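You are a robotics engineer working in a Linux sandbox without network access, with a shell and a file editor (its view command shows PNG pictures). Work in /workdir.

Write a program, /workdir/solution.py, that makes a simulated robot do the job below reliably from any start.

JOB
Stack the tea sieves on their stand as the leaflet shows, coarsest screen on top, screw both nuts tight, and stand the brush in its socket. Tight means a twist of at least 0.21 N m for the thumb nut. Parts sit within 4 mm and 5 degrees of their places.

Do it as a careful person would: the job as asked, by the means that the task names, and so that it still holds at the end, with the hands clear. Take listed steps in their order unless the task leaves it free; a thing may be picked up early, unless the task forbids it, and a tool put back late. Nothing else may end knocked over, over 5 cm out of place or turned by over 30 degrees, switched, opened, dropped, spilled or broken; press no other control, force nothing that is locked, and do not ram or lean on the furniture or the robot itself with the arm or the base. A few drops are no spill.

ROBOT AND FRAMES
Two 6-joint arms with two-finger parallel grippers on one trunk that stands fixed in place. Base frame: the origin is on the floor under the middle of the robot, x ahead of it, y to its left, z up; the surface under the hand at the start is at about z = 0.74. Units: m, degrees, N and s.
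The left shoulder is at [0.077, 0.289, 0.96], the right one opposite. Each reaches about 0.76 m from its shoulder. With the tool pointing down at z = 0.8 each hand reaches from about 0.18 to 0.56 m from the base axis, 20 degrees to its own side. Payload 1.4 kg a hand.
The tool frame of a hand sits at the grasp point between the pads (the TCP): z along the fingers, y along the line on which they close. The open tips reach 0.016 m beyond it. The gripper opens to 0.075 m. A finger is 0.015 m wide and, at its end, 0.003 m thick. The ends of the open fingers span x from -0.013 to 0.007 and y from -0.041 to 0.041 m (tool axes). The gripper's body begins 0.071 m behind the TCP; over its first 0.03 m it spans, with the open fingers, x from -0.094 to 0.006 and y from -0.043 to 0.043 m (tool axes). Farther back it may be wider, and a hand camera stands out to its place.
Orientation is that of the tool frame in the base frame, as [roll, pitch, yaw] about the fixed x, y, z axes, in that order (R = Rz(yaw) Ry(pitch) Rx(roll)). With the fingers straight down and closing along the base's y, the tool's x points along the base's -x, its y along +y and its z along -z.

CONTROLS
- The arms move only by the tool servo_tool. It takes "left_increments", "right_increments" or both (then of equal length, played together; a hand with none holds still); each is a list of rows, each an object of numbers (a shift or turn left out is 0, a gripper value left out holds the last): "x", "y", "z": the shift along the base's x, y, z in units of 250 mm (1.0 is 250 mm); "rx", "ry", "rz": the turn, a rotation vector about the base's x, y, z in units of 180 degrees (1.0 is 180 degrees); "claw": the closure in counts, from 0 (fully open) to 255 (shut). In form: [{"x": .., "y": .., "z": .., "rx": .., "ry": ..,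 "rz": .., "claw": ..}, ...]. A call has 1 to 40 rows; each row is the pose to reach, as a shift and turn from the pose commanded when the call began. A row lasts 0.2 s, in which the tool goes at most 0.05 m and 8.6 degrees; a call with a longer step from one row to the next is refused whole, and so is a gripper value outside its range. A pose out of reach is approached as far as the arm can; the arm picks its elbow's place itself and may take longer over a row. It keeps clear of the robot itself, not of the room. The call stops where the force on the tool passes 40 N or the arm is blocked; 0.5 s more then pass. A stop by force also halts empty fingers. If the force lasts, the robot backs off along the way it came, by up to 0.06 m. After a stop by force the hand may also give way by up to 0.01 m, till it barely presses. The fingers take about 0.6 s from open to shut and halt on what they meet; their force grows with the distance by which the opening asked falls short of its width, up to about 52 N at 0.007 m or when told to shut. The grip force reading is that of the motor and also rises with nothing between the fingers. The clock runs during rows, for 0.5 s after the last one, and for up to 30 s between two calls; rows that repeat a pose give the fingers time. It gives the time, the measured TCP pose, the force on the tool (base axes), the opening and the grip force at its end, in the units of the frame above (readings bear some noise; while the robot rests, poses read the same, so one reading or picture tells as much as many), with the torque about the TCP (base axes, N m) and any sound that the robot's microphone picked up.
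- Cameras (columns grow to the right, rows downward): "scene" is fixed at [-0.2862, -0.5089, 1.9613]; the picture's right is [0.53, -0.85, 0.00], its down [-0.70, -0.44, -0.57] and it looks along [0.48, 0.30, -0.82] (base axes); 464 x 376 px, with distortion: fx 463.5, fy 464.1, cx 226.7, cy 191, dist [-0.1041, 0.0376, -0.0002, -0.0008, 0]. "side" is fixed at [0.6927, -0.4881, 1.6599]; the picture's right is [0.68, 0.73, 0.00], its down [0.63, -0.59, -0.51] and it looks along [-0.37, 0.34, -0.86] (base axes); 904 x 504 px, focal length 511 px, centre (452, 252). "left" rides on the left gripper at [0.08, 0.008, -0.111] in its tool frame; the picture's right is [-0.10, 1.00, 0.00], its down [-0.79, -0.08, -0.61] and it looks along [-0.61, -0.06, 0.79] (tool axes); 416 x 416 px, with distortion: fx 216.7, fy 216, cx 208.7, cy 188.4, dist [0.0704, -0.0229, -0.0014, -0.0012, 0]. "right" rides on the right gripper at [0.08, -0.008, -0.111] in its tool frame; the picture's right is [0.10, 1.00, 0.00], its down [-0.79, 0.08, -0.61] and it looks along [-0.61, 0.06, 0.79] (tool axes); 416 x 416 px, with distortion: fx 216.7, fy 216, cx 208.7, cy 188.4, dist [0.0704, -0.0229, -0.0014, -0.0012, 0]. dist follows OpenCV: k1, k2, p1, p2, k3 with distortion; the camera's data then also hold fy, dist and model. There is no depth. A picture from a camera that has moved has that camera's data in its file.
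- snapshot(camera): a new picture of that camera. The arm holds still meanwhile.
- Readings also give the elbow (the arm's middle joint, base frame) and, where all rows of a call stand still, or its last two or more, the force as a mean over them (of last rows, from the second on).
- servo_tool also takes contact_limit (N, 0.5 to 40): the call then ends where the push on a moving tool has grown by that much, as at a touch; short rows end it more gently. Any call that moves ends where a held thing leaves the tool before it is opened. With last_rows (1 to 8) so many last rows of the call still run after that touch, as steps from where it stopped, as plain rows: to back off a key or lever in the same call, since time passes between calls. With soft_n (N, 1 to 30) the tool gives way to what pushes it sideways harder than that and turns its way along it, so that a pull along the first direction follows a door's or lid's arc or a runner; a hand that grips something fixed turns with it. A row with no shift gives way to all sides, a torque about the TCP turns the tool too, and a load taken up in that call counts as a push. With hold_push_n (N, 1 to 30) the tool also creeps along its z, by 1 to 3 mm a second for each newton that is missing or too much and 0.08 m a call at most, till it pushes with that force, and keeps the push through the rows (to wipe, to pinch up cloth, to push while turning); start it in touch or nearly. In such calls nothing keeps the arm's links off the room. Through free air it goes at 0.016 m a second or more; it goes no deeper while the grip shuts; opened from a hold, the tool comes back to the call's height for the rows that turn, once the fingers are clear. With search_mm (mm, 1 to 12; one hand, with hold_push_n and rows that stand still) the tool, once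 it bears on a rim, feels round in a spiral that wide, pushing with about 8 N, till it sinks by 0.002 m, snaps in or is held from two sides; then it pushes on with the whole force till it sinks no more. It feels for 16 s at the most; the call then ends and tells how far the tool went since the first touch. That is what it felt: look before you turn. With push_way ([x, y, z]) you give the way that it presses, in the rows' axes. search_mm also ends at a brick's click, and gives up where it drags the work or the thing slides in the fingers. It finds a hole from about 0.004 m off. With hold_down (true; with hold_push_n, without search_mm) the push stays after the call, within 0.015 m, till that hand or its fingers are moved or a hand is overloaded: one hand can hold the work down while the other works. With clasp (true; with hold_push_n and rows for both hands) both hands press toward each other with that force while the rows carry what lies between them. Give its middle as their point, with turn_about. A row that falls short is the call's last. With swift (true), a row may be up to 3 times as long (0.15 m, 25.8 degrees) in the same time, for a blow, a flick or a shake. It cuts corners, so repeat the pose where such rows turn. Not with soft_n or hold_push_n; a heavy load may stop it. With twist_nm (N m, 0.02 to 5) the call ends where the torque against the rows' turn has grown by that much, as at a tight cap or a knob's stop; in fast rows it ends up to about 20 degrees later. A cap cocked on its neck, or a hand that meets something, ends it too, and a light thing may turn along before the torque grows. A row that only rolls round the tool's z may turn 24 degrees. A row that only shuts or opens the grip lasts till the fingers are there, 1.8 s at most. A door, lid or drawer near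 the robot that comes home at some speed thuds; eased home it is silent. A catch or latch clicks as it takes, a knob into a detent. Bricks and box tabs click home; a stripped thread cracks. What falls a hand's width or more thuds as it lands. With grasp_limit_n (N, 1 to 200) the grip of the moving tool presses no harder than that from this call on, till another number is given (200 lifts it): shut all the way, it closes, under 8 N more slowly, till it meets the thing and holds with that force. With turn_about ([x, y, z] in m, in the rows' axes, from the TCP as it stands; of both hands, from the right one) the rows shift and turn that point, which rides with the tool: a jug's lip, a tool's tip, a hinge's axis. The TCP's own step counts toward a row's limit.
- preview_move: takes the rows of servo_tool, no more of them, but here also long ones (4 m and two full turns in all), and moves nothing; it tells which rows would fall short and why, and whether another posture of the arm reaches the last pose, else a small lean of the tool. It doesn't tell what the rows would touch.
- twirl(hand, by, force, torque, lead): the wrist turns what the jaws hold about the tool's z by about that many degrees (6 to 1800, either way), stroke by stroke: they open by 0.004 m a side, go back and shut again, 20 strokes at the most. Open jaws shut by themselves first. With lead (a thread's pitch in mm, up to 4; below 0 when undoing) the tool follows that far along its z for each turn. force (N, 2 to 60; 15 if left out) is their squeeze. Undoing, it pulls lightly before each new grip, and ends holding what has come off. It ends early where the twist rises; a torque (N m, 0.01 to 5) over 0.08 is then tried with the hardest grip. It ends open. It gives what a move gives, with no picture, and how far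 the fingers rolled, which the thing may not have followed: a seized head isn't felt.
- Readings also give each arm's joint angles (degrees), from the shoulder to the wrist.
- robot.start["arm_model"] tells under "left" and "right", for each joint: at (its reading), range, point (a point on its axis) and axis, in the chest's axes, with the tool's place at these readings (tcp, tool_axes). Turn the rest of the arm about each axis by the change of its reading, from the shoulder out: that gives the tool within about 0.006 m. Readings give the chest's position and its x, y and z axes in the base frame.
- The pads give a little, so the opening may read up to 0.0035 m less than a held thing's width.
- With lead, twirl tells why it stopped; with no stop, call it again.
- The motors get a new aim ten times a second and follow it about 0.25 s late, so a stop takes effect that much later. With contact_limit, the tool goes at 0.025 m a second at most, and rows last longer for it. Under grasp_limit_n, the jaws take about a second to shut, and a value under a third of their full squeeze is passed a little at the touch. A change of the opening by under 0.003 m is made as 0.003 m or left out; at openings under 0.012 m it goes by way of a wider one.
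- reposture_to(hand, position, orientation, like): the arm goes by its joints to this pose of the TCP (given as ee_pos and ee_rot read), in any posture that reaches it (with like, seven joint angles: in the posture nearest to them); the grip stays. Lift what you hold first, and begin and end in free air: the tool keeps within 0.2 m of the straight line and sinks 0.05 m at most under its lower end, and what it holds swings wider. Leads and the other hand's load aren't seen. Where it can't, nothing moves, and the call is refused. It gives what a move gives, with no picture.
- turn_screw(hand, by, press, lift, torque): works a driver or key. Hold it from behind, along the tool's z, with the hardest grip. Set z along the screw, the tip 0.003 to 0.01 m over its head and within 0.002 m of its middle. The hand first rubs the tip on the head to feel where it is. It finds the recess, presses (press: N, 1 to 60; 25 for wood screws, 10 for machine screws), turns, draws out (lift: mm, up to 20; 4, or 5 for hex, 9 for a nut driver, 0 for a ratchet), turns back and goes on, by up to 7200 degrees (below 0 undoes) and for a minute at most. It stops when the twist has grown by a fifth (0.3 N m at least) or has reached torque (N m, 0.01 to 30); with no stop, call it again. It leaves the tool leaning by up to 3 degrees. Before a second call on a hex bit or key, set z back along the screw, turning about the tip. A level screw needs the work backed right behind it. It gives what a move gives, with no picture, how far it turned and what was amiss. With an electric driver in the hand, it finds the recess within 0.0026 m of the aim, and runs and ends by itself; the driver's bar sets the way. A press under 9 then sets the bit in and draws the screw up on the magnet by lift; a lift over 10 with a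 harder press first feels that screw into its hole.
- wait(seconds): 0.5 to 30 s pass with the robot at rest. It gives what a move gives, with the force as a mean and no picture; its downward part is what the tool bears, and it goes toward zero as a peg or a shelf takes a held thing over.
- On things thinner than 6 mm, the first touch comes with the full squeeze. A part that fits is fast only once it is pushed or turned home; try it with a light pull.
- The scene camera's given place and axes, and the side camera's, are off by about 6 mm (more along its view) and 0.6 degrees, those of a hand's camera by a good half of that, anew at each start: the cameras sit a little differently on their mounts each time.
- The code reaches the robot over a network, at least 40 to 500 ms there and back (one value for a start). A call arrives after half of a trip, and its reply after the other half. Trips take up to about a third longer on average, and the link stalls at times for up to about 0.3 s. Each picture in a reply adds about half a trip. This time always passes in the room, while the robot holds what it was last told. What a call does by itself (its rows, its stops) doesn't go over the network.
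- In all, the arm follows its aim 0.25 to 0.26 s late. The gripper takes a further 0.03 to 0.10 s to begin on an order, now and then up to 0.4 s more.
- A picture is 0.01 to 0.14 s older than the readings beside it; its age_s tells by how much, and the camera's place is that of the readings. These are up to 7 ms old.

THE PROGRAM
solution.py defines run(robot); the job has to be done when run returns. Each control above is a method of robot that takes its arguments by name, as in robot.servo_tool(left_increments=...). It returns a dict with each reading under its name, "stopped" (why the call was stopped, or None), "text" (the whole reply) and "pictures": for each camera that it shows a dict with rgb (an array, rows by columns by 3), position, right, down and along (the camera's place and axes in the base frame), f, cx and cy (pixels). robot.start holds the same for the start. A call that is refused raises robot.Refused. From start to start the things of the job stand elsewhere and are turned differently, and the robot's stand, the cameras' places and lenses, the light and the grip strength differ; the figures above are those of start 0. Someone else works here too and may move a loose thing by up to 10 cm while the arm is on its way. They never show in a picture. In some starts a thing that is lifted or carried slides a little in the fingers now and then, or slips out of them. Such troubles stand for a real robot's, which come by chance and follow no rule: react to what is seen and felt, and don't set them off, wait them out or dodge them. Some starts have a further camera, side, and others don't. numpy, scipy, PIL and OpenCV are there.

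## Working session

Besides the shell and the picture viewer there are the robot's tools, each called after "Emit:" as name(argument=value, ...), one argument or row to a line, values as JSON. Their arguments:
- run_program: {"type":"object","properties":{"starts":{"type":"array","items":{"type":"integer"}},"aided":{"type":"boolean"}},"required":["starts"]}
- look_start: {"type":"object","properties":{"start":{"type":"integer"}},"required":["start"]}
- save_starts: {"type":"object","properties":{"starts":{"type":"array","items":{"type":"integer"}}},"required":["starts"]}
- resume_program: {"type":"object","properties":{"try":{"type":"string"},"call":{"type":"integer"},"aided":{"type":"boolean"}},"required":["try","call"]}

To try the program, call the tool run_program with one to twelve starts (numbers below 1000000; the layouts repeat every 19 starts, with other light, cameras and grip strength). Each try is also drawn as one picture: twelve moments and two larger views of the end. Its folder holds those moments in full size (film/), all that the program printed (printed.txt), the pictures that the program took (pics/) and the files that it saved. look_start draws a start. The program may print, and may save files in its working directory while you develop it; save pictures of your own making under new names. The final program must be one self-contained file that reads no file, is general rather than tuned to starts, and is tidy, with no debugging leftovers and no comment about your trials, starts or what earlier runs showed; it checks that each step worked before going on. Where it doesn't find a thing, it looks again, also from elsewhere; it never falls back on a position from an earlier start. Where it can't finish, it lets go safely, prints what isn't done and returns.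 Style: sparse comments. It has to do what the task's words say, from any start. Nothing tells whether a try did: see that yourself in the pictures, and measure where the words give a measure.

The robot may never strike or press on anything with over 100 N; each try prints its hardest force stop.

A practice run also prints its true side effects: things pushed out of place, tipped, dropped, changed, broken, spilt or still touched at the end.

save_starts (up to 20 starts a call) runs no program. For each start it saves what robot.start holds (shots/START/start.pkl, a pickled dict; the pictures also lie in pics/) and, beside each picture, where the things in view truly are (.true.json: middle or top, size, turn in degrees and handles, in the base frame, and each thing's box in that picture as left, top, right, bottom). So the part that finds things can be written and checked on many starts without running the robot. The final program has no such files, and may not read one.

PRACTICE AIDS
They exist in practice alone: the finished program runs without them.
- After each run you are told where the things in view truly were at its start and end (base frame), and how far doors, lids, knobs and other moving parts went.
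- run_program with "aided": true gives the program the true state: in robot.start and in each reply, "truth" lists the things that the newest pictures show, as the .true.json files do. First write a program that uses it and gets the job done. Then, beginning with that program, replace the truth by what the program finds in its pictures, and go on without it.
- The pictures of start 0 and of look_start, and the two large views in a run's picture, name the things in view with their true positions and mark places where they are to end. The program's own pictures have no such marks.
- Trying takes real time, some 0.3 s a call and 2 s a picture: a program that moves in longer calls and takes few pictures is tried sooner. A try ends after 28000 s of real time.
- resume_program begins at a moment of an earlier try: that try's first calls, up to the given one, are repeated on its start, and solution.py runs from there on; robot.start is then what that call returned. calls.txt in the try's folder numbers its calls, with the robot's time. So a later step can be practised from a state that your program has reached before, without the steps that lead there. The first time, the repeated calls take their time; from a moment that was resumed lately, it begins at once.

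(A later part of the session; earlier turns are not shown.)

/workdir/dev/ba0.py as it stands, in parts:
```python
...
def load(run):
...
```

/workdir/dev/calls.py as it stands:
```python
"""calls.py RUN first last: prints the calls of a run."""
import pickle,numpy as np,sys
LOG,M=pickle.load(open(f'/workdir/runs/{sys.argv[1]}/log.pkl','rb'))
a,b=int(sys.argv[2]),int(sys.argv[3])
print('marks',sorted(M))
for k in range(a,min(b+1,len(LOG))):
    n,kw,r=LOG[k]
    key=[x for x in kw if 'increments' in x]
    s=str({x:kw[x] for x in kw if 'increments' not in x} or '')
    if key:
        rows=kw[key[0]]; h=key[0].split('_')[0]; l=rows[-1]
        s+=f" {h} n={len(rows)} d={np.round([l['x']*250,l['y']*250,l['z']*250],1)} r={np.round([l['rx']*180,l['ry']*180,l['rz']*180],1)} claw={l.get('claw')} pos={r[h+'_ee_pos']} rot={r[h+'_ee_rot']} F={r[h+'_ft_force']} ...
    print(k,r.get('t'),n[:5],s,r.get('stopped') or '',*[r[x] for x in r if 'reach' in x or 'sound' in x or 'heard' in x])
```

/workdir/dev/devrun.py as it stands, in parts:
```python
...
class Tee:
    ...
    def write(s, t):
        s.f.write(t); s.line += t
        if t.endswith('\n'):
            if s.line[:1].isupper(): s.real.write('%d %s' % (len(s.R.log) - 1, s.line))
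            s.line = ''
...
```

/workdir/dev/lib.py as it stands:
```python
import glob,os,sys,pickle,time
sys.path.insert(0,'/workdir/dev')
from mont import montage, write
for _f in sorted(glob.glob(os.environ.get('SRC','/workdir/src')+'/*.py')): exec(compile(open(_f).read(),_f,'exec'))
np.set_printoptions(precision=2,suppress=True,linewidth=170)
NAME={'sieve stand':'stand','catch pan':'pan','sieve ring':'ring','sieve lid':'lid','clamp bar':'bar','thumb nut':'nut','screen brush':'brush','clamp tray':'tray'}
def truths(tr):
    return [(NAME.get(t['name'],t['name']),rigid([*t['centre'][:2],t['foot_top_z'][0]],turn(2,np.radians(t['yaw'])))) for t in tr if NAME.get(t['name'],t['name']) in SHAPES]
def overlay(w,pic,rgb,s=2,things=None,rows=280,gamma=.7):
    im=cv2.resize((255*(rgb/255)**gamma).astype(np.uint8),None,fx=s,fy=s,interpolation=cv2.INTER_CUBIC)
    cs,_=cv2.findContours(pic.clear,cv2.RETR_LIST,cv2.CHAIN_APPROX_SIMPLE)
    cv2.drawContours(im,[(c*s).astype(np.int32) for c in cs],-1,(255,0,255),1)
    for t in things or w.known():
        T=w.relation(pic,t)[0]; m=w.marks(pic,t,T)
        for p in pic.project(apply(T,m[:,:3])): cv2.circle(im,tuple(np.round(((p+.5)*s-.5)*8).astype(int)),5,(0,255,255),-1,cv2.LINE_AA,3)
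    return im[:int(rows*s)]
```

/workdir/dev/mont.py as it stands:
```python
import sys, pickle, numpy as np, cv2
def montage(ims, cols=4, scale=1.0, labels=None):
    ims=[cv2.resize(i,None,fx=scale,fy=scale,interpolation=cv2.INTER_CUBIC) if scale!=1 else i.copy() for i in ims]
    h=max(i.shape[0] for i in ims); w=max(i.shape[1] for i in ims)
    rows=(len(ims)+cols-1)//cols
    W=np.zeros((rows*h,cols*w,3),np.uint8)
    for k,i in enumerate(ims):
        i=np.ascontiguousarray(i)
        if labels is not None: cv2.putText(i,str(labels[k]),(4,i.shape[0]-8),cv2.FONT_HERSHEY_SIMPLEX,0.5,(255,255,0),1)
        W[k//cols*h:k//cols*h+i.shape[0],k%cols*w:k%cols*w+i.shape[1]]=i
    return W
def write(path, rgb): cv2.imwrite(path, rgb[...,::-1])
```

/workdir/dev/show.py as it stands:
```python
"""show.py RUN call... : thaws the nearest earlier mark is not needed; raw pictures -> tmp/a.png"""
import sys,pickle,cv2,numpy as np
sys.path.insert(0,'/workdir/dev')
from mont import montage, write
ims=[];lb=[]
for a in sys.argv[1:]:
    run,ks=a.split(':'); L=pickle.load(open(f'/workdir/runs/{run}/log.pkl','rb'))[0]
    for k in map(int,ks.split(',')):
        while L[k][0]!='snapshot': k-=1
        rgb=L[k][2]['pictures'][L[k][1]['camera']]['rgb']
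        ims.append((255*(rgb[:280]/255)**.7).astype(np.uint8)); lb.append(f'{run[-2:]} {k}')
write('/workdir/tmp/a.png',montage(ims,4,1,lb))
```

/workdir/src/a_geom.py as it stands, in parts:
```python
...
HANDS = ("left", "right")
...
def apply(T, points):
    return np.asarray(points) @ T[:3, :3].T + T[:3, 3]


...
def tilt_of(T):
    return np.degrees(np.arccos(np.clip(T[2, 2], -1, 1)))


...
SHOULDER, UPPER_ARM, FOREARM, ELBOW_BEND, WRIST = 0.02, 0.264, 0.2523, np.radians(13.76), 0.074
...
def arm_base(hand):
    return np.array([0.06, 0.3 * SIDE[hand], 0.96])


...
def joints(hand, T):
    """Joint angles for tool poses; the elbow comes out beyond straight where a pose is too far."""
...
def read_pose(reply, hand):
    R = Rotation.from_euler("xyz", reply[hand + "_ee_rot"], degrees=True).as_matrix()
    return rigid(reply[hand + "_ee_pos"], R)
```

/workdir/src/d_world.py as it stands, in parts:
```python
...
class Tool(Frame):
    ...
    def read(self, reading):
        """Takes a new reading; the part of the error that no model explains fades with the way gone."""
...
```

View /workdir/start0/pics/000_side.png

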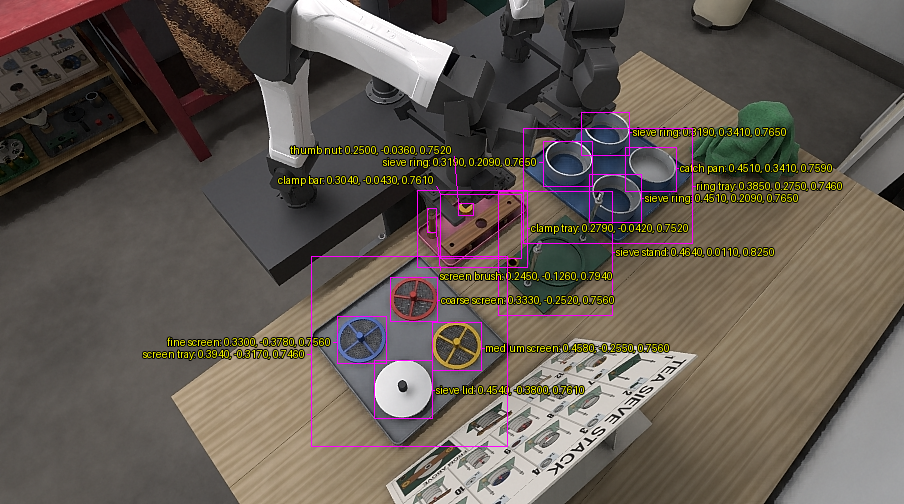

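```bash
cd /workdir && cat > dev/w1.py <<'EOF'
"""w1.py: link positions at 'held up' calls"""
exec(open('/workdir/dev/lib.py').read())
def links(hand,q):
    a2,a3,a4=q[1],q[1]+q[2]-ELBOW_BEND,q[1:4].sum()
    r=SHOULDER+np.cumsum([UPPER_ARM*np.sin(a2),FOREARM*np.sin(a3),WRIST*np.sin(a4)]); z=np.cumsum([UPPER_ARM*np.cos(a2),FOREARM*np.cos(a3),WRIST*np.cos(a4)])
    return arm_base(hand)+np.c_[r*np.cos(q[0]),r*np.sin(q[0]),z]
for run in sys.argv[1:]:
    L,M=pickle.load(open(f'runs/{run}/log.pkl','rb')); last={}; lastk=0
    for k,(n,kw,r) in enumerate(L):
        for t in r.get('truth',[]) or []:
            if t['name'] in('sieve stand','clamp tray','screen tray','ring tray'):
                c=np.array(t['centre'])
                if t['name'] in last and np.linalg.norm(c-last[t['name']])>0.004: print(run,k,'MOVED',t['name'],last[t['name']],c)
                last[t['name']]=c
        if n=='servo_tool':
            h=[x for x in kw if 'incr' in x][0].split('_')[0]; rows=kw[h+'_increments']
            F=np.array(r[h+'_ft_force']); Mq=np.array(r[h+'_wrist_torque'])
            if np.linalg.norm(F)>11 or np.linalg.norm(Mq)>.7 or r['stopped'] or any('reach' in x for x in r):
                T=read_pose(r,h); q=joints(h,T)
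                if len(rows)>4 or r['stopped']: print(run[4:],k,h,len(rows),'tcp',T[:3,3].round(3),'tilt %.0f'%(180-tilt_of(T)),'q',np.degrees(q).round(),'J4,J5',links(h,q)[1:].round(3).tolist(),'F',F,'M',Mq,(r['stopped'] or '')[:40],[r[x] for x in r if 'reach' in x])
EOF
OMP_NUM_THREADS=1 python dev/w1.py 023_start66 023_start67 023_start69 023_start73 023_start74 023_start71 | cut -c1-290 | head -70
```

```text
start66 23 left 40 tcp [0.56 0.28 0.92] tilt 33 q [-2. 31. 82. 34. -1.  0.] J4,J5 [[0.466, 0.284, 1.142], [0.506, 0.283, 1.08]] F [ 1.1  0.6 -0.1] M [-0.03 -0.01  0.03] stopped in row 6 (left hand): the held t []
start66 39 left 40 tcp [ 0.48 -0.08  0.81] tilt 33 q [-39.  57.  61.  34.  18.  33.] J4,J5 [[0.439, -0.006, 1.039], [0.465, -0.027, 0.973]] F [-13.    9.4  -0.7] M [-0.06 -0.05  0.11]  []
start66 212 right 5 tcp [ 0.53 -0.06  0.91] tilt 24 q [28. 48. 53. 55.  1. -6.] J4,J5 [[0.475, -0.082, 1.147], [0.502, -0.068, 1.079]] F [13.1  7.5  2.4] M [-0.16  0.21  0.03]  []
start66 265 right 24 tcp [ 0.32 -0.01  0.84] tilt 16 q [ 41.  45.  77.  61. -16.   3.] J4,J5 [[0.396, -0.004, 1.066], [0.393, -0.006, 0.992]] F [-6.9 -3.2 10.4] M [-0.09 -1.11 -0.23]  []
start66 277 right 5 tcp [ 0.33 -0.    0.82] tilt 10 q [43. 40. 88. 46. -8. 17.] J4,J5 [[0.368, -0.017, 1.06], [0.374, -0.011, 0.986]] F [-0.6 -0.4  5.7] M [-0.07 -0.75 -0.21]  []
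start66 279 right 6 tcp [ 0.33 -0.    0.81] tilt 10 q [43. 40. 88. 45. -8. 17.] J4,J5 [[0.369, -0.016, 1.055], [0.375, -0.01, 0.981]] F [-8.8 -4.7 15. ] M [-0.06 -1.87 -0.54]  []
start66 282 right 5 tcp [0.34 0.   0.81] tilt 10 q [43. 41. 89. 43. -7. 17.] J4,J5 [[0.367, -0.015, 1.05], [0.374, -0.009, 0.977]] F [-7.9 -3.2 21.8] M [-0.14 -2.54 -0.7 ]  []
start66 296 right 18 tcp [ 0.53 -0.14  0.95] tilt 17 q [20. 50. 39. 74.  3.  4.] J4,J5 [[0.499, -0.144, 1.195], [0.519, -0.136, 1.124]] F [-15.1  -3.9  -5.8] M [-0.01 -0.11 -0.11]  []
start66 299 right 6 tcp [ 0.53 -0.17  0.95] tilt 16 q [16. 49. 42. 73.  2.  0.] J4,J5 [[0.507, -0.173, 1.191], [0.527, -0.168, 1.12]] F [-14.   -4.3  -6.1] M [ 0.02 -0.09 -0.09]  []
start67 37 left 4 tcp [0.5  0.21 0.82] tilt 20 q [-12.  37.  92.  31.  -4.  -8.] J4,J5 [[0.458, 0.213, 1.059], [0.482, 0.208, 0.989]] F [-0.1  0.6 -0.6] M [-0.01 -0.02  0.  ] stopped in row 4 (left hand): the held t []
start67 137 right 8 tcp [0.49 0.04 0.85] tilt 23 q [39. 56. 52. 49.  2.  0.] J4,J5 [[0.442, 0.008, 1.089], [0.464, 0.027, 1.021]] F [10.6  8.9  1.4] M [-0.03  0.07 -0.02]  []
023_start67 287 MOVED clamp tray [0.33 0.04 0.75] [0.34 0.04 0.75]
start67 288 right 4 tcp [0.3  0.03 0.81] tilt 23 q [ 53.  29. 109.  20. -10. -31.] J4,J5 [[0.276, -0.017, 1.046], [0.293, 0.004, 0.977]] F [ 0.3 -1.4 -1.4] M [ 0.02 -0.05  0.07] stopped in row 4 (right hand): the held  []
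start67 305 right 18 tcp [ 0.49 -0.04  0.96] tilt 24 q [32. 44. 50. 63.  6.  6.] J4,J5 [[0.442, -0.06, 1.195], [0.467, -0.045, 1.127]] F [-12.5  -7.3  -5.4] M [ 0.06 -0.11 -0.06]  []
023_start67 484 MOVED screen tray [ 0.44 -0.24  0.75] [ 0.47 -0.42  0.75]
023_start67 484 MOVED clamp tray [0.34 0.04 0.75] [ 0.4  -0.19  0.75]
023_start67 486 MOVED screen tray [ 0.47 -0.42  0.75] [ 0.47 -0.43  0.75]
023_start67 486 MOVED clamp tray [ 0.4  -0.19  0.75] [ 0.39 -0.19  0.75]
023_start67 490 MOVED clamp tray [ 0.39 -0.19  0.75] [ 0.38 -0.19  0.75]
start69 51 left 33 tcp [0.51 0.05 0.85] tilt 26 q [-26.  49.  65.  50.  20.  55.] J4,J5 [[0.478, 0.092, 1.089], [0.496, 0.083, 1.018]] F [-12.    4.8  -2.4] M [ 0.02 -0.14  0.09]  []
start69 251 left 30 tcp [0.26 0.05 0.85] tilt 49 q [-25.  31. 118.  38.  48. -49.] J4,J5 [[0.363, 0.161, 1.009], [0.355, 0.164, 0.935]] F [-9.8  1.7 14.8] M [0.1  0.35 0.04]  []
start73 81 right 6 tcp [0.45 0.1  0.84] tilt 22 q [ 45.  64.  39.  55.  -6. -12.] J4,J5 [[0.424, 0.058, 1.076], [0.443, 0.077, 1.008]] F [10.8 10.8 -0.3] M [-0.07  0.07 -0.03]  []
start73 237 left 22 tcp [0.21 0.06 0.83] tilt 83 q [-25.  49. 113.  62.  81.  60.] J4,J5 [[0.38, 0.154, 0.918], [0.333, 0.175, 0.865]] F [ 2.   1.5 -1.7] M [-0.01  0.03  0.04] stopped in row 22 (left hand): the arm w []
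023_start73 270 MOVED clamp tray [0.23 0.03 0.75] [0.23 0.09 0.75]
start73 354 right 23 tcp [0.21 0.17 0.83] tilt 1 q [67. 57. 55. 67. -1. 87.] J4,J5 [[0.254, 0.151, 1.069], [0.255, 0.152, 0.995]] F [ -4.8 -12.8  -0.5] M [ 0.03 -0.09  0.04]  []
start74 195 right 36 tcp [ 0.5  -0.04  0.94] tilt 24 q [30. 44. 54. 58. -1. -1.] J4,J5 [[0.452, -0.073, 1.175], [0.479, -0.057, 1.108]] F [-8.8 -4.6 -5.2] M [ 0.03 -0.05 -0.04]  []
023_start74 320 MOVED sieve stand [ 0.5  -0.04  0.82] [ 0.51 -0.04  0.82]
start71 159 left 17 tcp [ 0.32 -0.2   0.82] tilt 22 q [-62.  65.  43.  51.  -2. -14.] J4,J5 [[0.299, -0.151, 1.057], [0.311, -0.175, 0.989]] F [-8.  15.1 -1. ] M [-0.07 -0.02 -0.02]  []
start71 210 right 19 tcp [0.31 0.03 0.81] tilt 22 q [ 51.  33. 102.  28. -14. -35.] J4,J5 [[0.3, -0.006, 1.051], [0.313, 0.01, 0.98]] F [ 0.5 -0.2  0.4] M [0.03 0.   0.04] stopped in row 1 (right hand): the held  []
start71 271 left 30 tcp [0.26 0.07 0.83] tilt 50 q [-21.  41. 112.  50.  46. -52.] J4,J5 [[0.394, 0.17, 0.971], [0.368, 0.18, 0.903]] F [-7.4 10.6  2.5] M [ 0.2   0.24 -0.04]  []
023_start71 273 MOVED sieve stand [0.44 0.02 0.82] [ 0.39 -0.1   0.83]
023_start71 273 MOVED screen tray [ 0.38 -0.27  0.75] [ 0.39 -0.32  0.75]
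023_start71 281 MOVED sieve stand [ 0.39 -0.1   0.83] [0.38 0.04 0.83]
023_start71 281 MOVED ring tray [0.39 0.33 0.75] [0.39 0.38 0.75]
023_start71 281 MOVED clamp tray [0.28 0.04 0.75] [0.29 0.14 0.75]
start71 296 right 21 tcp [ 0.32 -0.21  0.9 ] tilt 53 q [ 40.  45.  89.  89.  35. -14.] J4,J5 [[0.384, -0.025, 1.023], [0.346, -0.057, 0.968]] F [ 1.3 -4.5 26.3] M [ 1.72  0.44 -0.18]  []
023_start71 353 MOVED sieve stand [0.38 0.04 0.83] [0.38 0.05 0.83]
023_start71 353 MOVED clamp tray [0.29 0.14 0.75] [0.3  0.14 0.75]
023_start71 353 MOVED ring tray [0.39 0.38 0.75] [0.4  0.39 0.75]
start71 353 left 7 tcp [0.28 0.17 0.85] tilt 11 q [-23.  11. 124.  43.  10.  -0.] J4,J5 [[0.323, 0.188, 1.088], [0.326, 0.187, 1.014]] F [-9.3 -4.6 18.1] M [-0.69 -1.81 -0.73]  []
023_start71 354 MOVED sieve stand [0.38 0.05 0.83] [0.38 0.06 0.83]
023_start71 354 MOVED clamp tray [0.3  0.14 0.75] [0.3  0.15 0.75]
023_start71 354 MOVED ring tray [0.4  0.39 0.75] [0.4  0.4  0.75]
023_start71 361 MOVED ring tray [0.4  0.4  0.75] [0.4  0.4  0.75]
023_start71 361 MOVED clamp tray [0.3  0.15 0.75] [0.3  0.16 0.75]
023_start71 369 MOVED sieve stand [0.38 0.06 0.83] [0.38 0.07 0.83]
023_start71 369 MOVED clamp tray [0.3  0.16 0.75] [0.3  0.16 0.75]
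start71 369 left 18 tcp [0.26 0.07 0.87] tilt 9 q [-40.  12. 118.  42.   6. -39.] J4,J5 [[0.289, 0.105, 1.106], [0.296, 0.098, 1.032]] F [ 0.6 -5.5  0.1] M [ 0.34  0.22 -0.83]  []
023_start71 376 MOVED sieve stand [0.38 0.07 0.83] [0.37 0.09 0.83]
023_start71 376 MOVED ring tray [0.4  0.4  0.75] [0.42 0.42 0.75]
023_start71 376 MOVED clamp tray [0.3  0.16 0.75] [0.31 0.19 0.75]
start71 400 right 20 tcp [ 0.31 -0.02  0.84] tilt 1 q [ 54.  37.  90.  55.   1. -44.] J4,J5 [[0.304, 0.03, 1.075], [0.303, 0.029, 1.001]] F [-2.5 -6.1  5.7] M [ 0.73 -0.55 -0.07]  []
```

```bash
cd /workdir && awk '/bar (left|right)/{f=1} f' runs/023_start66/trace.txt | cut -c1-170 | head -40; for r in runs/018* runs/019* runs/021* runs/023*; do grep -A25 " bar \(left\|right\)" $r/trace.txt 2>/dev/null | grep -m1 " left \(True\|False\)" | sed "s|^|$(basename $r) |"; done | cut -c1-140
```

```text
@216 bar right [400. -59. 756.] tilt 22 lean 0 az 95
   @225 held 0.0374 0.93 tilt 0.2 ('T', 401, -63, 791, -86.0, 0)
   @226 over [-1.5  1.4 46.7] tilt 6.4 az 91 roll 6
      @235 touch [-0.3  0.1 18.5] tilt 6.0 0.92 0.90 ('T', 527, -63, 909, -91.0, 6) 0.9
      @236 down [-0.5  0.1  6.4] tilt 5.8 0.92 0.90 ('T', 527, -63, 897, -91.0, 6) 1.1
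   @239 left True [ 0.  -0.6  0.3] tilt 0.3 0.93 0.85 ('T', 526, -62, 891, -92.0, 0)
mark 239
@239 nut left [339.  12. 744.] tilt 47 lean 0 az 21
   @249 held 0.0287 0.58! tilt 0.7 ('T', 341, 10, 782, 95.0, 1)
   @250 over [-26.6   0.5   2.1] tilt 0.4 az 37 roll 0
   @257 put down [333.   7. 789.] 92
mark 257
@257 find nut
      recognised nut [327.  -0. 754.] tilt 32 1.00
      recognised nut [327.  -1. 756.] tilt 31 1.00
Found nut [327.  -1. 756.] tilt 31 1.00 T 329 -4 755 112.0 29
@262 nut right [323.  -1. 749.] tilt 22 lean 31 az 35
Trying again, as the right hand was held up on its way
@265 nut right [323.  -1. 749.] tilt 22 lean 31 az 35
Trying again, as the right hand was held up on its way
@266 nut right [323.  -1. 749.] tilt 22 lean 31 az 35
Trying again, as the right hand was held up on its way
@267 nut right [323.  -1. 749.] tilt 36 lean 31 az 2
Trying again, as the fingers didn't get round the nut
@276 nut right [323.  -1. 748.] tilt 30 lean 31 az 22
Trying again, as the fingers didn't get round the nut
@284 nut right [324.  -1. 748.] tilt 22 lean 31 az -32
   @295 held 0.029 1.00 tilt 28.2 ('T', 324, -3, 783, 118.0, 24)
   @296 over [ 0.2  1.5 27.5] tilt 0.6 az 10 roll 0
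      @306 touch [-0.3  0.3  1.4] tilt 0.1 1.00 0.85 ('T', 525, -142, 911, 162.0, 0) 3.2
      @307 down [-0.2  0.3  1.3] tilt 0.3 1.00 0.85 ('T', 525, -142, 911, 162.0, 0) 2.8
      @308 down [-0.2  0.3  1.3] tilt 0.4 1.00 0.85 ('T', 525, -142, 911, 162.0, 0) 3.9
   @311 left True [-0.3  1.  -0. ] tilt 0.8 0.84 0.92 ('T', 525, -142, 911, 162.0, 0)
mark 311
@311 nut left [346. -59. 744.] tilt 30 lean 0 az -24
   @321 held 0.029 0.82 tilt 1.1 ('T', 345, -60, 782, 95.0, 1)
Inject nut row 1
Trying again, as the nut slipped out of the fingers
@323 find nut
      recognised nut [359. -60. 750.] tilt 1 0.98
019_start39    @212 left True [-0.3 -0.2 -0. ] tilt 0.2 0.94 0.86 ('T', 442, 84, 891, -93.0, 0)
019_start41    @210 left True [-1.2  0.7  0.1] tilt 0.3 0.94 - ('T', 512, 104, 891, -89.0, 0)
019_start42    @221 left True [-0.6  0.9  0.5] tilt 0.1 0.97 - ('T', 444, 31, 891, -85.0, 0)
019_start44    @206 left True [-0.7  0.3  0.2] tilt 0.2 0.97 0.93 ('T', 429, 137, 891, -93.0, 0)
019_start45    @248 left True [2.1 1.1 0.3] tilt 0.5 0.97 - ('T', 501, 153, 891, -84.0, 0)
019_start46    @255 left True [ 0.1  0.2 -0.4] tilt 0.2 0.97 - ('T', 562, 155, 891, -92.0, 0)
019_start48    @193 left True [-1.2  1.   4.8] tilt 0.6 0.94 0.88 ('T', 490, 34, 896, -82.0, 1)
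019_start50    @257 left True [-0.7 -0.7  0.4] tilt 0.4 0.92 0.79 ('T', 458, 46, 891, -92.0, 0)
019_start51    @232 left True [-0.3  0.4 -0.1] tilt 0.1 0.98 - ('T', 438, 20, 891, -85.0, 0)
019_start52    @203 left True [0.6 0.3 0.5] tilt 0.3 0.94 0.93 ('T', 442, 22, 891, -93.0, 0)
019_start53    @207 left True [0.6 1.2 0.5] tilt 0.4 0.97 - ('T', 533, -12, 891, -88.0, 0)
019_start56    @286 left True [-0.5  0.2  0.7] tilt 0.3 0.96 - ('T', 547, 29, 891, -85.0, 0)
021_start44    @211 left True [-0.  -0.6  0.3] tilt 0.3 0.96 - ('T', 428, 137, 891, -93.0, 0)
021_start45    @215 left True [-0.4  0.7 -0.1] tilt 0.1 0.93 0.88 ('T', 501, 155, 891, -83.0, 0)
021_start46    @250 left True [-0.3  0.8  0.4] tilt 0.4 0.96 - ('T', 563, 155, 891, -93.0, 0)
021_start57    @196 left True [-0.5  0.5  4.3] tilt 0.7 0.92 0.78 ('T', 465, 10, 896, -92.0, 2)
021_start58    @239 left True [-0.6 -0.9  0.8] tilt 0.3 0.95 0.89 ('T', 441, 83, 891, -93.0, 0)
021_start59    @203 left True [-0.7  0.2  0.5] tilt 0.1 0.97 0.87 ('T', 556, 157, 891, -83.0, 0)
021_start60    @242 left True [ 0.1  0.4 -0. ] tilt 0.3 0.96 - ('T', 511, 106, 891, -89.0, 0)
021_start61    @212 left True [0.8 0.7 0.5] tilt 0.4 0.96 - ('T', 444, 29, 891, -85.0, 0)
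021_start62    @229 left True [1.1 1.4 0.4] tilt 0.3 0.93 - ('T', 594, 23, 891, -82.0, 0)
021_start63    @212 left True [0.5 0.1 0.6] tilt 0.4 0.96 - ('T', 429, 136, 891, -94.0, 0)
021_start64    @215 left True [-0.   1.   0.2] tilt 0.2 0.90 - ('T', 501, 155, 891, -84.0, 0)
023_start66    @239 left True [ 0.  -0.6  0.3] tilt 0.3 0.93 0.85 ('T', 526, -62, 891, -92.0, 0)
023_start67    @234 left True [-1.5  0.4  0.9] tilt 0.2 0.92 0.82 ('T', 490, 34, 891, -82.0, 0)
023_start68    @248 left True [1.1 1.1 1.1] tilt 0.1 0.97 - ('T', 547, 114, 891, -92.0, 0)
023_start69    @240 left True [ 1.  -0.4  0.1] tilt 0.3 0.96 - ('T', 458, 45, 891, -92.0, 0)
023_start70    @234 left True [-0.3 -0.5  0. ] tilt 0.2 0.94 - ('T', 437, 19, 891, -85.0, 0)
023_start71    @241 left True [-0.7 -0.3  0.2] tilt 0.2 0.96 - ('T', 441, 23, 891, -93.0, 0)
023_start72    @231 left True [0.2 0.2 1.6] tilt 0.0 0.94 - ('T', 533, -13, 891, -88.0, 0)
023_start73    @227 left True [0.3 0.4 0.1] tilt 0.2 0.95 0.91 ('T', 453, 101, 891, 3.0, 0)
023_start74    @228 left True [-0.6 -0.1 -0. ] tilt 0.4 0.93 0.71 ('T', 504, -43, 891, -89.0, 0)
```

```bash
cd /workdir && cat > dev/moved.py <<'EOF'
"""moved.py RUN name first last: truth changes"""
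import pickle,numpy as np,sys
LOG,M=pickle.load(open(f'/workdir/runs/{sys.argv[1]}/log.pkl','rb'))
last=[]
for k,(n,kw,r) in enumerate(LOG):
    if not int(sys.argv[3])<=k<=int(sys.argv[4]): continue
    now=[t for t in r.get('truth',[]) or [] if sys.argv[2] in t['name']]
    for t in now:
        if not any(np.linalg.norm(np.subtract(t['centre'],c))<0.002 for c in last): print(k,t['name'],t['centre'],t['yaw'],t['tilt'])
    if now: last=[t['centre'] for t in now]
EOF
python dev/moved.py 023_start66 "clamp bar" 238 420;  OMP_NUM_THREADS=1 python dev/calls.py 023_start66 248 268 | cut -c1-230; python dev/moved.py 023_start67 "brush" 470 510;  OMP_NUM_THREADS=1 python dev/calls.py 023_start67 478 490 | cut -c1-230
```

```text
238 clamp bar [0.526, -0.062, 0.891] -92.0 0
250 clamp bar [0.453, -0.003, 0.876] -164.0 16
256 clamp bar [0.452, -0.003, 0.885] -165.0 13
258 clamp bar [0.454, -0.007, 0.886] -161.0 12
259 clamp bar [0.46, -0.02, 0.876] -151.0 13
265 clamp bar [0.459, -0.012, 0.869] -156.0 20
266 clamp bar [0.458, -0.01, 0.869] -158.0 21
268 clamp bar [0.463, -0.024, 0.875] -148.0 15
270 clamp bar [0.464, -0.023, 0.871] -147.0 19
273 clamp bar [0.465, -0.023, 0.868] -147.0 22
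276 clamp bar [0.462, -0.024, 0.877] -148.0 16
277 clamp bar [0.464, -0.023, 0.87] -148.0 20
279 clamp bar [0.465, -0.022, 0.868] -148.0 22
282 clamp bar [0.465, -0.022, 0.866] -148.0 23
285 clamp bar [0.468, -0.031, 0.875] -141.0 17
287 clamp bar [0.471, -0.034, 0.872] -138.0 20
290 clamp bar [0.465, -0.028, 0.876] -144.0 17
294 clamp bar [0.465, -0.029, 0.889] -144.0 13
296 clamp bar [0.494, -0.053, 0.891] -115.0 0
marks [12, 50, 71, 93, 130, 152, 172, 194, 216, 239, 257, 311, 352]
248 382.1 servo  left n=3 d=[ 2.4 -0.3 37.7] r=[-0.5 -0.6  0.1] claw=None pos=[0.3286, 0.001, 0.7936] rot=[179.6, 46.5, -160.8] F=[0.4, 1.1, -1.3] M=[-0.01, 0.02, -0.03] w=0.0287 
249 None snaps {'camera': 'left'} 
250 386.1 servo  left n=14 d=[13.2 11.7 23. ] r=[-43.   81.3   9.6] claw=None pos=[0.3458, 0.0126, 0.827] rot=[-177.1, -44.6, -147.1] F=[2.6, 0.2, 0.4] M=[0.07, 0.12, 0.05] w=0.0287 
251 None snaps {'camera': 'left'} 
252 388.1 servo  left n=4 d=[ -3.4  -1.7 -18. ] r=[-0.2  0.4 -0.1] claw=None pos=[0.3415, 0.0106, 0.8023] rot=[-177.1, -44.6, -147.7] F=[-9.8, 3.6, 0.9] M=[-0.04, -0.01, 0.04] w=0.0287 
253 None snaps {'camera': 'left'} 
254 389.5 servo  left n=2 d=[ 2.6  1.9 -3.9] r=[0.1 0.3 0.3] claw=None pos=[0.3431, 0.0106, 0.7992] rot=[-177.2, -44.7, -147.4] F=[0.6, 0.8, 0.0] M=[0.05, -0.01, -0.05] w=0.0287 
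255 390.7 servo {'grasp_limit_n': 200} left n=2 d=[0. 0. 0.] r=[0. 0. 0.] claw=96 pos=[0.343, 0.0109, 0.7999] rot=[-177.4, -44.8, -147.1] F=[-3.2, 0.2, 0.6] M=[0.05, -0.08, -0.02] w=0.0465 
256 391.9 servo  left n=3 d=[ 0.2  0.9 39. ] r=[ 0.5 -0.5 -0.1] claw=None pos=[0.3406, 0.0137, 0.8339] rot=[-178.9, -45.2, -146.1] F=[1.8, -0.4, -1.0] M=[0.0, 0.04, -0.02] w=0.0465 
257 None snaps {'camera': 'left'} 
258 393.5 servo {'grasp_limit_n': 200} left n=2 d=[0. 0. 0.] r=[0. 0. 0.] claw=0 pos=[0.3399, 0.0146, 0.8345] rot=[-179.3, -45.4, -145.8] F=[0.6, 0.4, -1.2] M=[0.05, 0.06, -0.01] w=0.0745 
259 395.5 servo  left n=7 d=[-13.9 -25.1  67.5] r=[ 26.4 -35.4   4.4] claw=None pos=[0.3299, -0.0135, 0.9036] rot=[-178.4, -0.9, -142.3] F=[1.6, -1.6, -0.2] M=[-0.01, -0.02, -0.03] w=0.0745 
260 None snaps {'camera': 'left'} 
261 398.7 servo  left n=4 d=[  8.6   2.9 -77.6] r=[ 0.3  0.2 -0. ] claw=None pos=[0.3369, -0.0129, 0.8344] rot=[-178.4, -0.8, -142.0] F=[0.1, -0.3, 1.8] M=[-0.07, 0.03, 0.0] w=0.0745 
262 None snaps {'camera': 'left'} 
263 404.5 servo  left n=17 d=[-49.1 430.9 172.6] r=[  4.7 -10.8 -49.6] claw=None pos=[0.2874, 0.4204, 1.0029] rot=[179.1, 10.4, 167.9] F=[5.1, 0.6, 3.1] M=[0.01, 0.16, 0.08] w=0.0745 
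264 405.7 servo {'grasp_limit_n': 200} right n=2 d=[0. 0. 0.] r=[0. 0. 0.] claw=96 pos=[0.2837, -0.4258, 1.0002] rot=[-177.3, 9.6, -165.0] F=[-1.0, 0.8, -0.9] M=[-0.01, 0.01, 0.03] w=0.0473 
265 411.2 servo  right n=24 d=[  53.3  427.  -193.2] r=[11.4 18.5 25.4] claw=None pos=[0.3219, -0.0052, 0.8357] rot=[164.4, -4.0, -141.9] F=[-6.9, -3.2, 10.4] M=[-0.09, -1.11, -0.23] w=0.0469 
266 412.4 servo  right n=2 d=[ 0. -0. -0.] r=[-0. -0.  0.] claw=None pos=[0.3214, -0.0024, 0.8357] rot=[163.6, -3.6, -141.6] F=[-7.3, -3.2, 8.5] M=[-0.04, -0.98, -0.2] w=0.0469 
267 413.7 servo  right n=2 d=[ 0. -0. -0.] r=[-0. -0.  0.] claw=None pos=[0.3212, -0.0009, 0.8358] rot=[163.3, -3.4, -141.3] F=[-8.1, -3.4, 9.1] M=[-0.11, -0.89, -0.18] w=0.0469 
268 416.0 servo  right n=7 d=[-5.4  3.1  3. ] r=[-12.9 -14.6 -33.3] claw=None pos=[0.3335, 0.0087, 0.813] rot=[-179.1, 7.4, -173.1] F=[0.3, 0.0, 0.6] M=[0.01, -0.05, 0.07] w=0.0473 
470 screen brush [0.311, -0.043, 0.794] 92.0 0
479 screen brush [0.308, -0.044, 0.826] 93.0 0
481 screen brush [0.371, -0.053, 0.795] 74.0 8
484 screen brush [0.484, -0.286, 0.79] 22.0 31
486 screen brush [0.477, -0.292, 0.784] 24.0 44
487 screen brush [0.473, -0.293, 0.782] 25.0 46
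490 screen brush [0.466, -0.294, 0.777] 29.0 55
491 screen brush [0.432, -0.363, 0.753] 63.0 88
492 screen brush [0.372, -0.436, 0.753] 40.0 88
493 screen brush [0.37, -0.438, 0.753] 40.0 88
marks [10, 30, 80, 102, 120, 141, 162, 185, 207, 234, 258, 321, 470]
478 817.2 servo {'grasp_limit_n': 35} right n=2 d=[0. 0. 0.] r=[0. 0. 0.] claw=255 pos=[0.3119, -0.0405, 0.8013] rot=[-175.9, 53.7, -88.2] F=[-0.9, -0.9, 1.4] M=[-0.03, -0.07, 0.03] w=0.0158 
479 818.4 servo  right n=3 d=[ 1.6 -0.5 36.9] r=[ 0.3 -0.5  0.1] claw=None pos=[0.3105, -0.0422, 0.8331] rot=[-176.4, 53.5, -88.6] F=[-0.1, -0.2, -0.7] M=[0.01, 0.0, 0.01] w=0.0158 
480 None snaps {'camera': 'right'} 
481 822.1 servo  right n=11 d=[69.7 -2.6  9.3] r=[  2.   -0.1 -35.1] claw=255 pos=[0.3824, -0.0427, 0.8467] rot=[-176.2, 56.1, -123.6] F=[0.2, 0.5, 0.0] M=[-0.04, 0.02, 0.0] w=0.0173 
482 822.9 repos {'hand': 'right', 'position': [0.38312613891546005, -0.042152160310468686, 0.8478590898594105], 'orientation': [-176.02529953517723, 56.354325535641856, -123.43841883162041], 'like': [34.0, 14.2, 0.0, 141.1, -30.2,
483 None snaps {'camera': 'right'} 
484 826.9 servo  right n=15 d=[ 123.5 -257.9  -26.4] r=[  0.5   0.4 -51. ] claw=None pos=[0.5128, -0.2919, 0.8319] rot=[-179.3, 58.7, -175.7] F=[-5.5, 1.0, 5.4] M=[0.09, 0.19, -0.14] w=0.0173 
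485 None snaps {'camera': 'right'} 
486 828.5 servo  right n=4 d=[ -3.2  -5.2 -17.5] r=[-0.8  1.4  1.1] claw=None pos=[0.515, -0.2971, 0.8181] rot=[-178.0, 58.4, -174.3] F=[0.4, 2.3, 2.2] M=[0.16, 0.08, -0.07] w=0.0173 
487 829.5 servo  right n=2 d=[-2.4  0.6 -0.3] r=[-0.   0.5  0.4] claw=None pos=[0.5124, -0.2983, 0.8158] rot=[-178.3, 57.5, -174.6] F=[1.4, 0.4, -0.4] M=[0.11, -0.01, -0.07] w=0.0173 
488 None snaps {'camera': 'right'} 
489 831.0 servo  right n=3 d=[ 1.1  1.8 -7.6] r=[ 0.2 -0.4  0.5] claw=None pos=[0.5142, -0.2974, 0.8125] rot=[-178.0, 58.1, -174.0] F=[0.8, 0.3, 3.4] M=[0.13, 0.08, -0.05] w=0.0173 
490 831.9 servo  right n=2 d=[-1.2 -1.1 -3. ] r=[-0.1  0.4 -0.2] claw=None pos=[0.5101, -0.2977, 0.804] rot=[-177.8, 57.2, -173.7] F=[0.2, 1.2, 1.6] M=[0.1, 0.0, -0.05] w=0.0173 
```

```bash
cd /workdir && cat > dev/w2.py <<'EOF'
exec(open('/workdir/dev/lib.py').read())
import json
S=pickle.load(open('shots/0/start.pkl','rb'))
def links(hand,q):
    a2,a3,a4=q[1],q[1]+q[2]-ELBOW_BEND,q[1:4].sum()
    r=SHOULDER+np.cumsum([UPPER_ARM*np.sin(a2),FOREARM*np.sin(a3),WRIST*np.sin(a4)]); z=np.cumsum([UPPER_ARM*np.cos(a2),FOREARM*np.cos(a3),WRIST*np.cos(a4)])
    return arm_base(hand)+np.c_[r*np.cos(q[0]),r*np.sin(q[0]),z]
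ims=[]
for cam,box in (('side',(330,0,650,190)),('scene',None)):
    P=S['pictures'][cam]; k=3; im=cv2.resize((255*(P['rgb']/255)**.55).astype(np.uint8),None,fx=k,fy=k,interpolation=cv2.INTER_CUBIC)
    R=np.array([P['right'],P['down'],P['along']]); c=np.array(P['position'])
    pts=[]
    for h in HANDS:
        T=read_pose(S,h); q=joints(h,T); Lk=links(h,q)
        for p,r in ((Lk[1],.05),(Lk[2],.055),(apply(T,(-.044,0,-.125)),.036),(T[:3,3],.005),((Lk[0]+Lk[1])/2,.04)):
            l=R@(p-c); u=(np.array([P['cx'],P['cy']])+P['f']*l[:2]/l[2]+.5)*k; pts.append(u)
            cv2.circle(im,tuple(u.astype(int)),int(k*P['f']*r/l[2]),(255,255,0),1)
    pts=np.array(pts); a=np.maximum(pts.min(0)-130,0).astype(int); b=(pts.max(0)+130).astype(int)
    ims.append(im[a[1]:b[1],a[0]:b[0]])
H=max(i.shape[0] for i in ims)
write('tmp/a.png',np.hstack([np.pad(i,((0,H-i.shape[0]),(0,0),(0,0))) for i in ims]))
EOF
OMP_NUM_THREADS=1 python dev/w2.py
```

```text
(no output)
```

View /workdir/tmp/a.png

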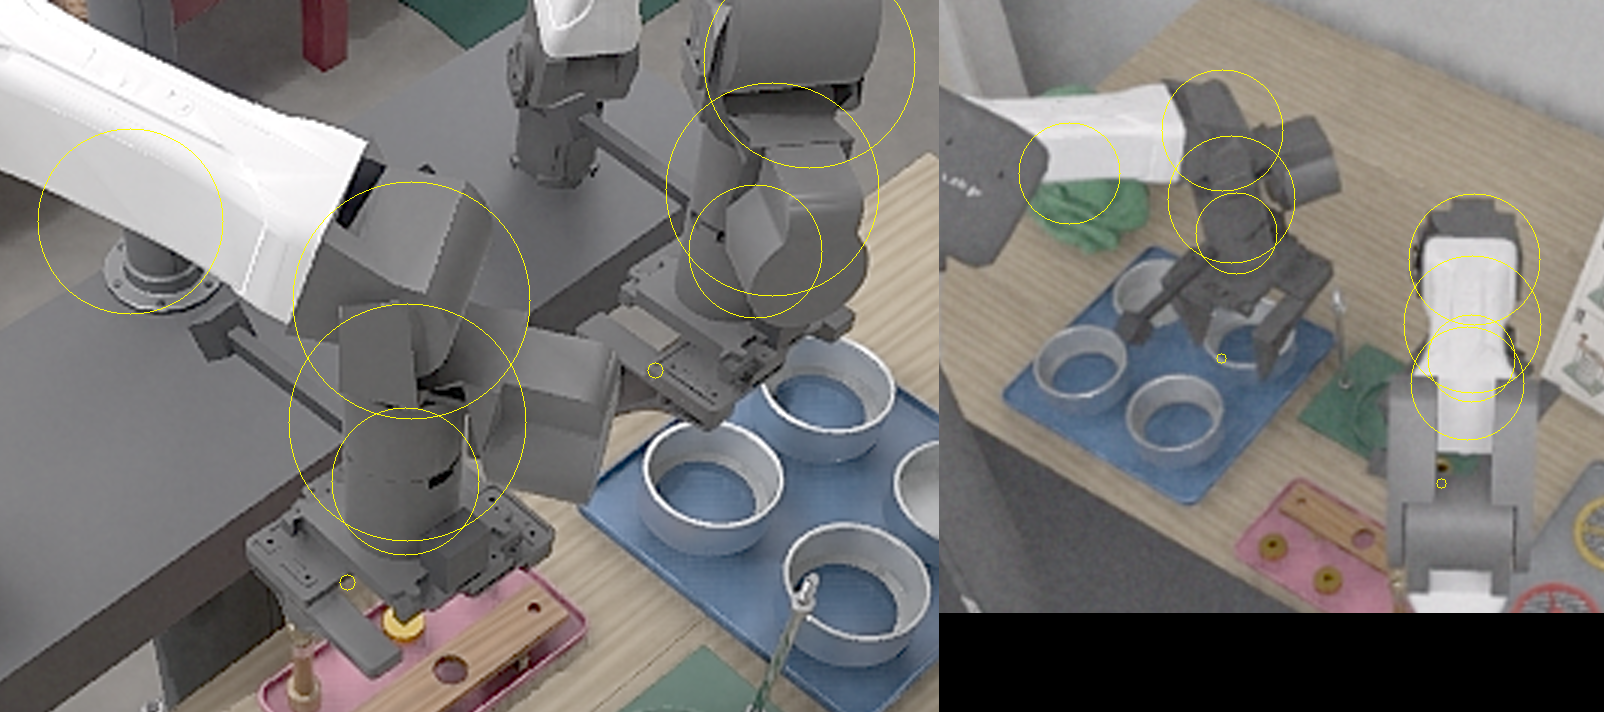

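```bash
cd /workdir && cp -r src tmp/src_023 && cat dev/ed.py && Q=1 N=12 OMP_NUM_THREADS=1 timeout 560 python dev/rp.py 023_start73 270 294 1.0
```

```text
A,B,C,D,E,F,G=['/workdir/src/'+x+'.py' for x in ('a_geom','b_shapes','c_vision','d_world','e_plan','f_hand','g_job')]
def sub(f,a,b,n=1):
    s=open(f).read(); assert s.count(a)>=1,(f,a); assert n==0 or s.count(a)==n,(f,a,s.count(a)); open(f,'w').write(s.replace(a,b))
def cut(f,a,b,new):
    s=open(f).read(); assert s.count(a)==1,(f,a,s.count(a)); i=s.index(a); j=s.index(b,i+1) if b else len(s); open(f,'w').write(s[:i]+new+s[j:])
```

View /workdir/tmp/a.png

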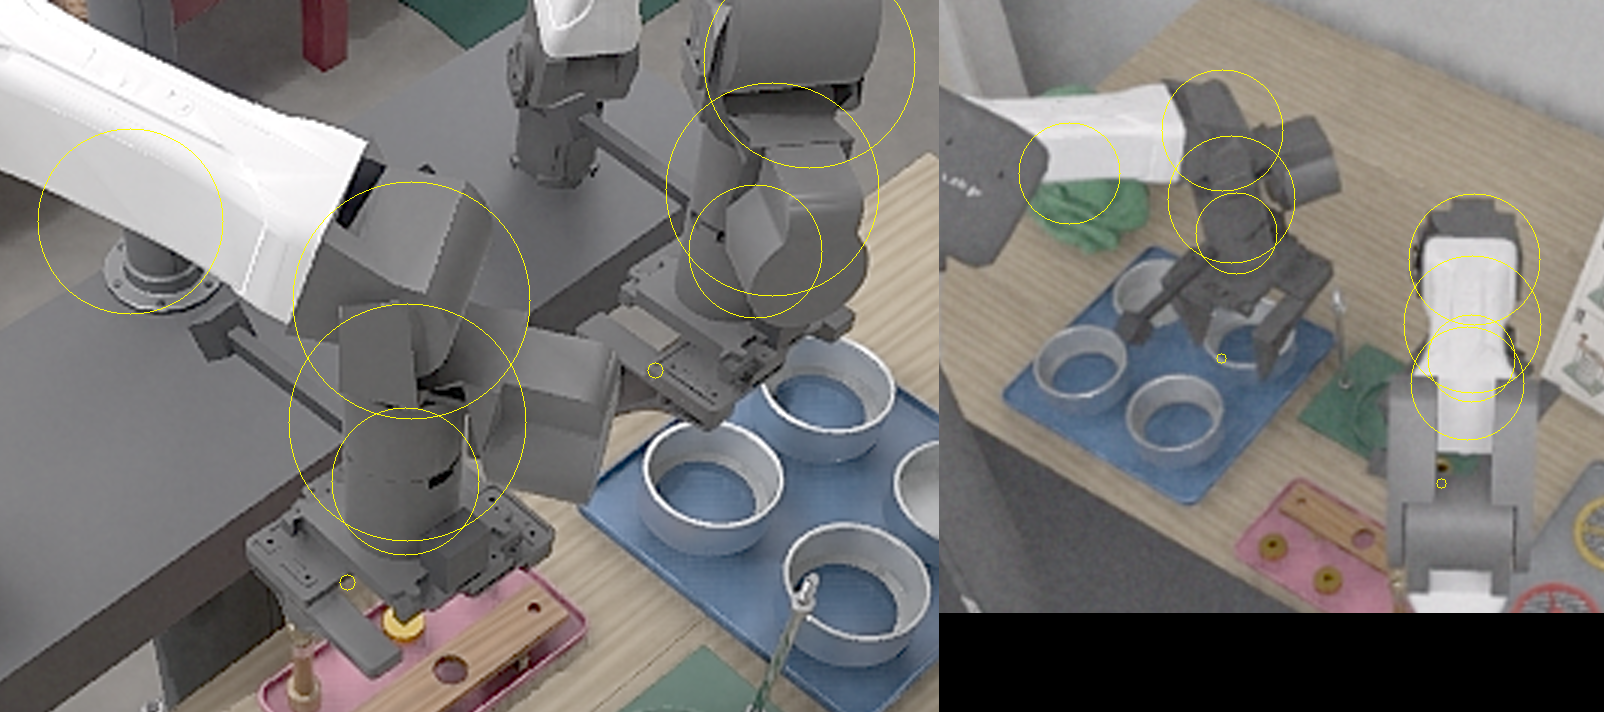

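```bash
cd /workdir && cat dev/from.py; python dev/show.py 023_start73:272,275,277,279,281,283,285,287,289,291,293,295
```

```text
"""from.py RUN MARK LAST: thaws a mark with the current src and tracks the later pictures."""
import sys
exec(open('/workdir/dev/lib.py').read()); exec(open('/workdir/dev/devrun.py').read())
class Replay: pass
IMS=[];LB=[]
for a in sys.argv[1:]:
    RUN,K,LAST=a.split(':'); K=int(K); LAST=int(LAST)
    LOG,MARKS=pickle.load(open(f'/workdir/runs/{RUN}/log.pkl','rb'))
    job=thaw(MARKS[K],Replay())
    if isinstance(job,tuple): job=job[0]
    w=job.world; w.slack=0
    for k in range(K+1,LAST+1):
        name,kw,r=LOG[k]
        if name!='snapshot':
            for h in job.hands: h.take_in(r)
            continue
        shot=r['pictures'][kw['camera']]; pic=w.picture(kw['camera'],shot); w.track(pic)
        print(RUN,'@',k,' '.join(f'{t.name}:{t.match.quality:.2f}/{t.match.likeness:.2f}/{t.match.surprise:.0f}/{t.match.count}{"" if t.seen else "!"}' for t in w.things if t.match and t.match.count))
        if k>=LAST-1: im=overlay(w,pic,shot['rgb'],1.3,rows=262)
    IMS.append(im); LB.append(k)
write('/workdir/tmp/a.png',montage(IMS,3,1,LB))
```

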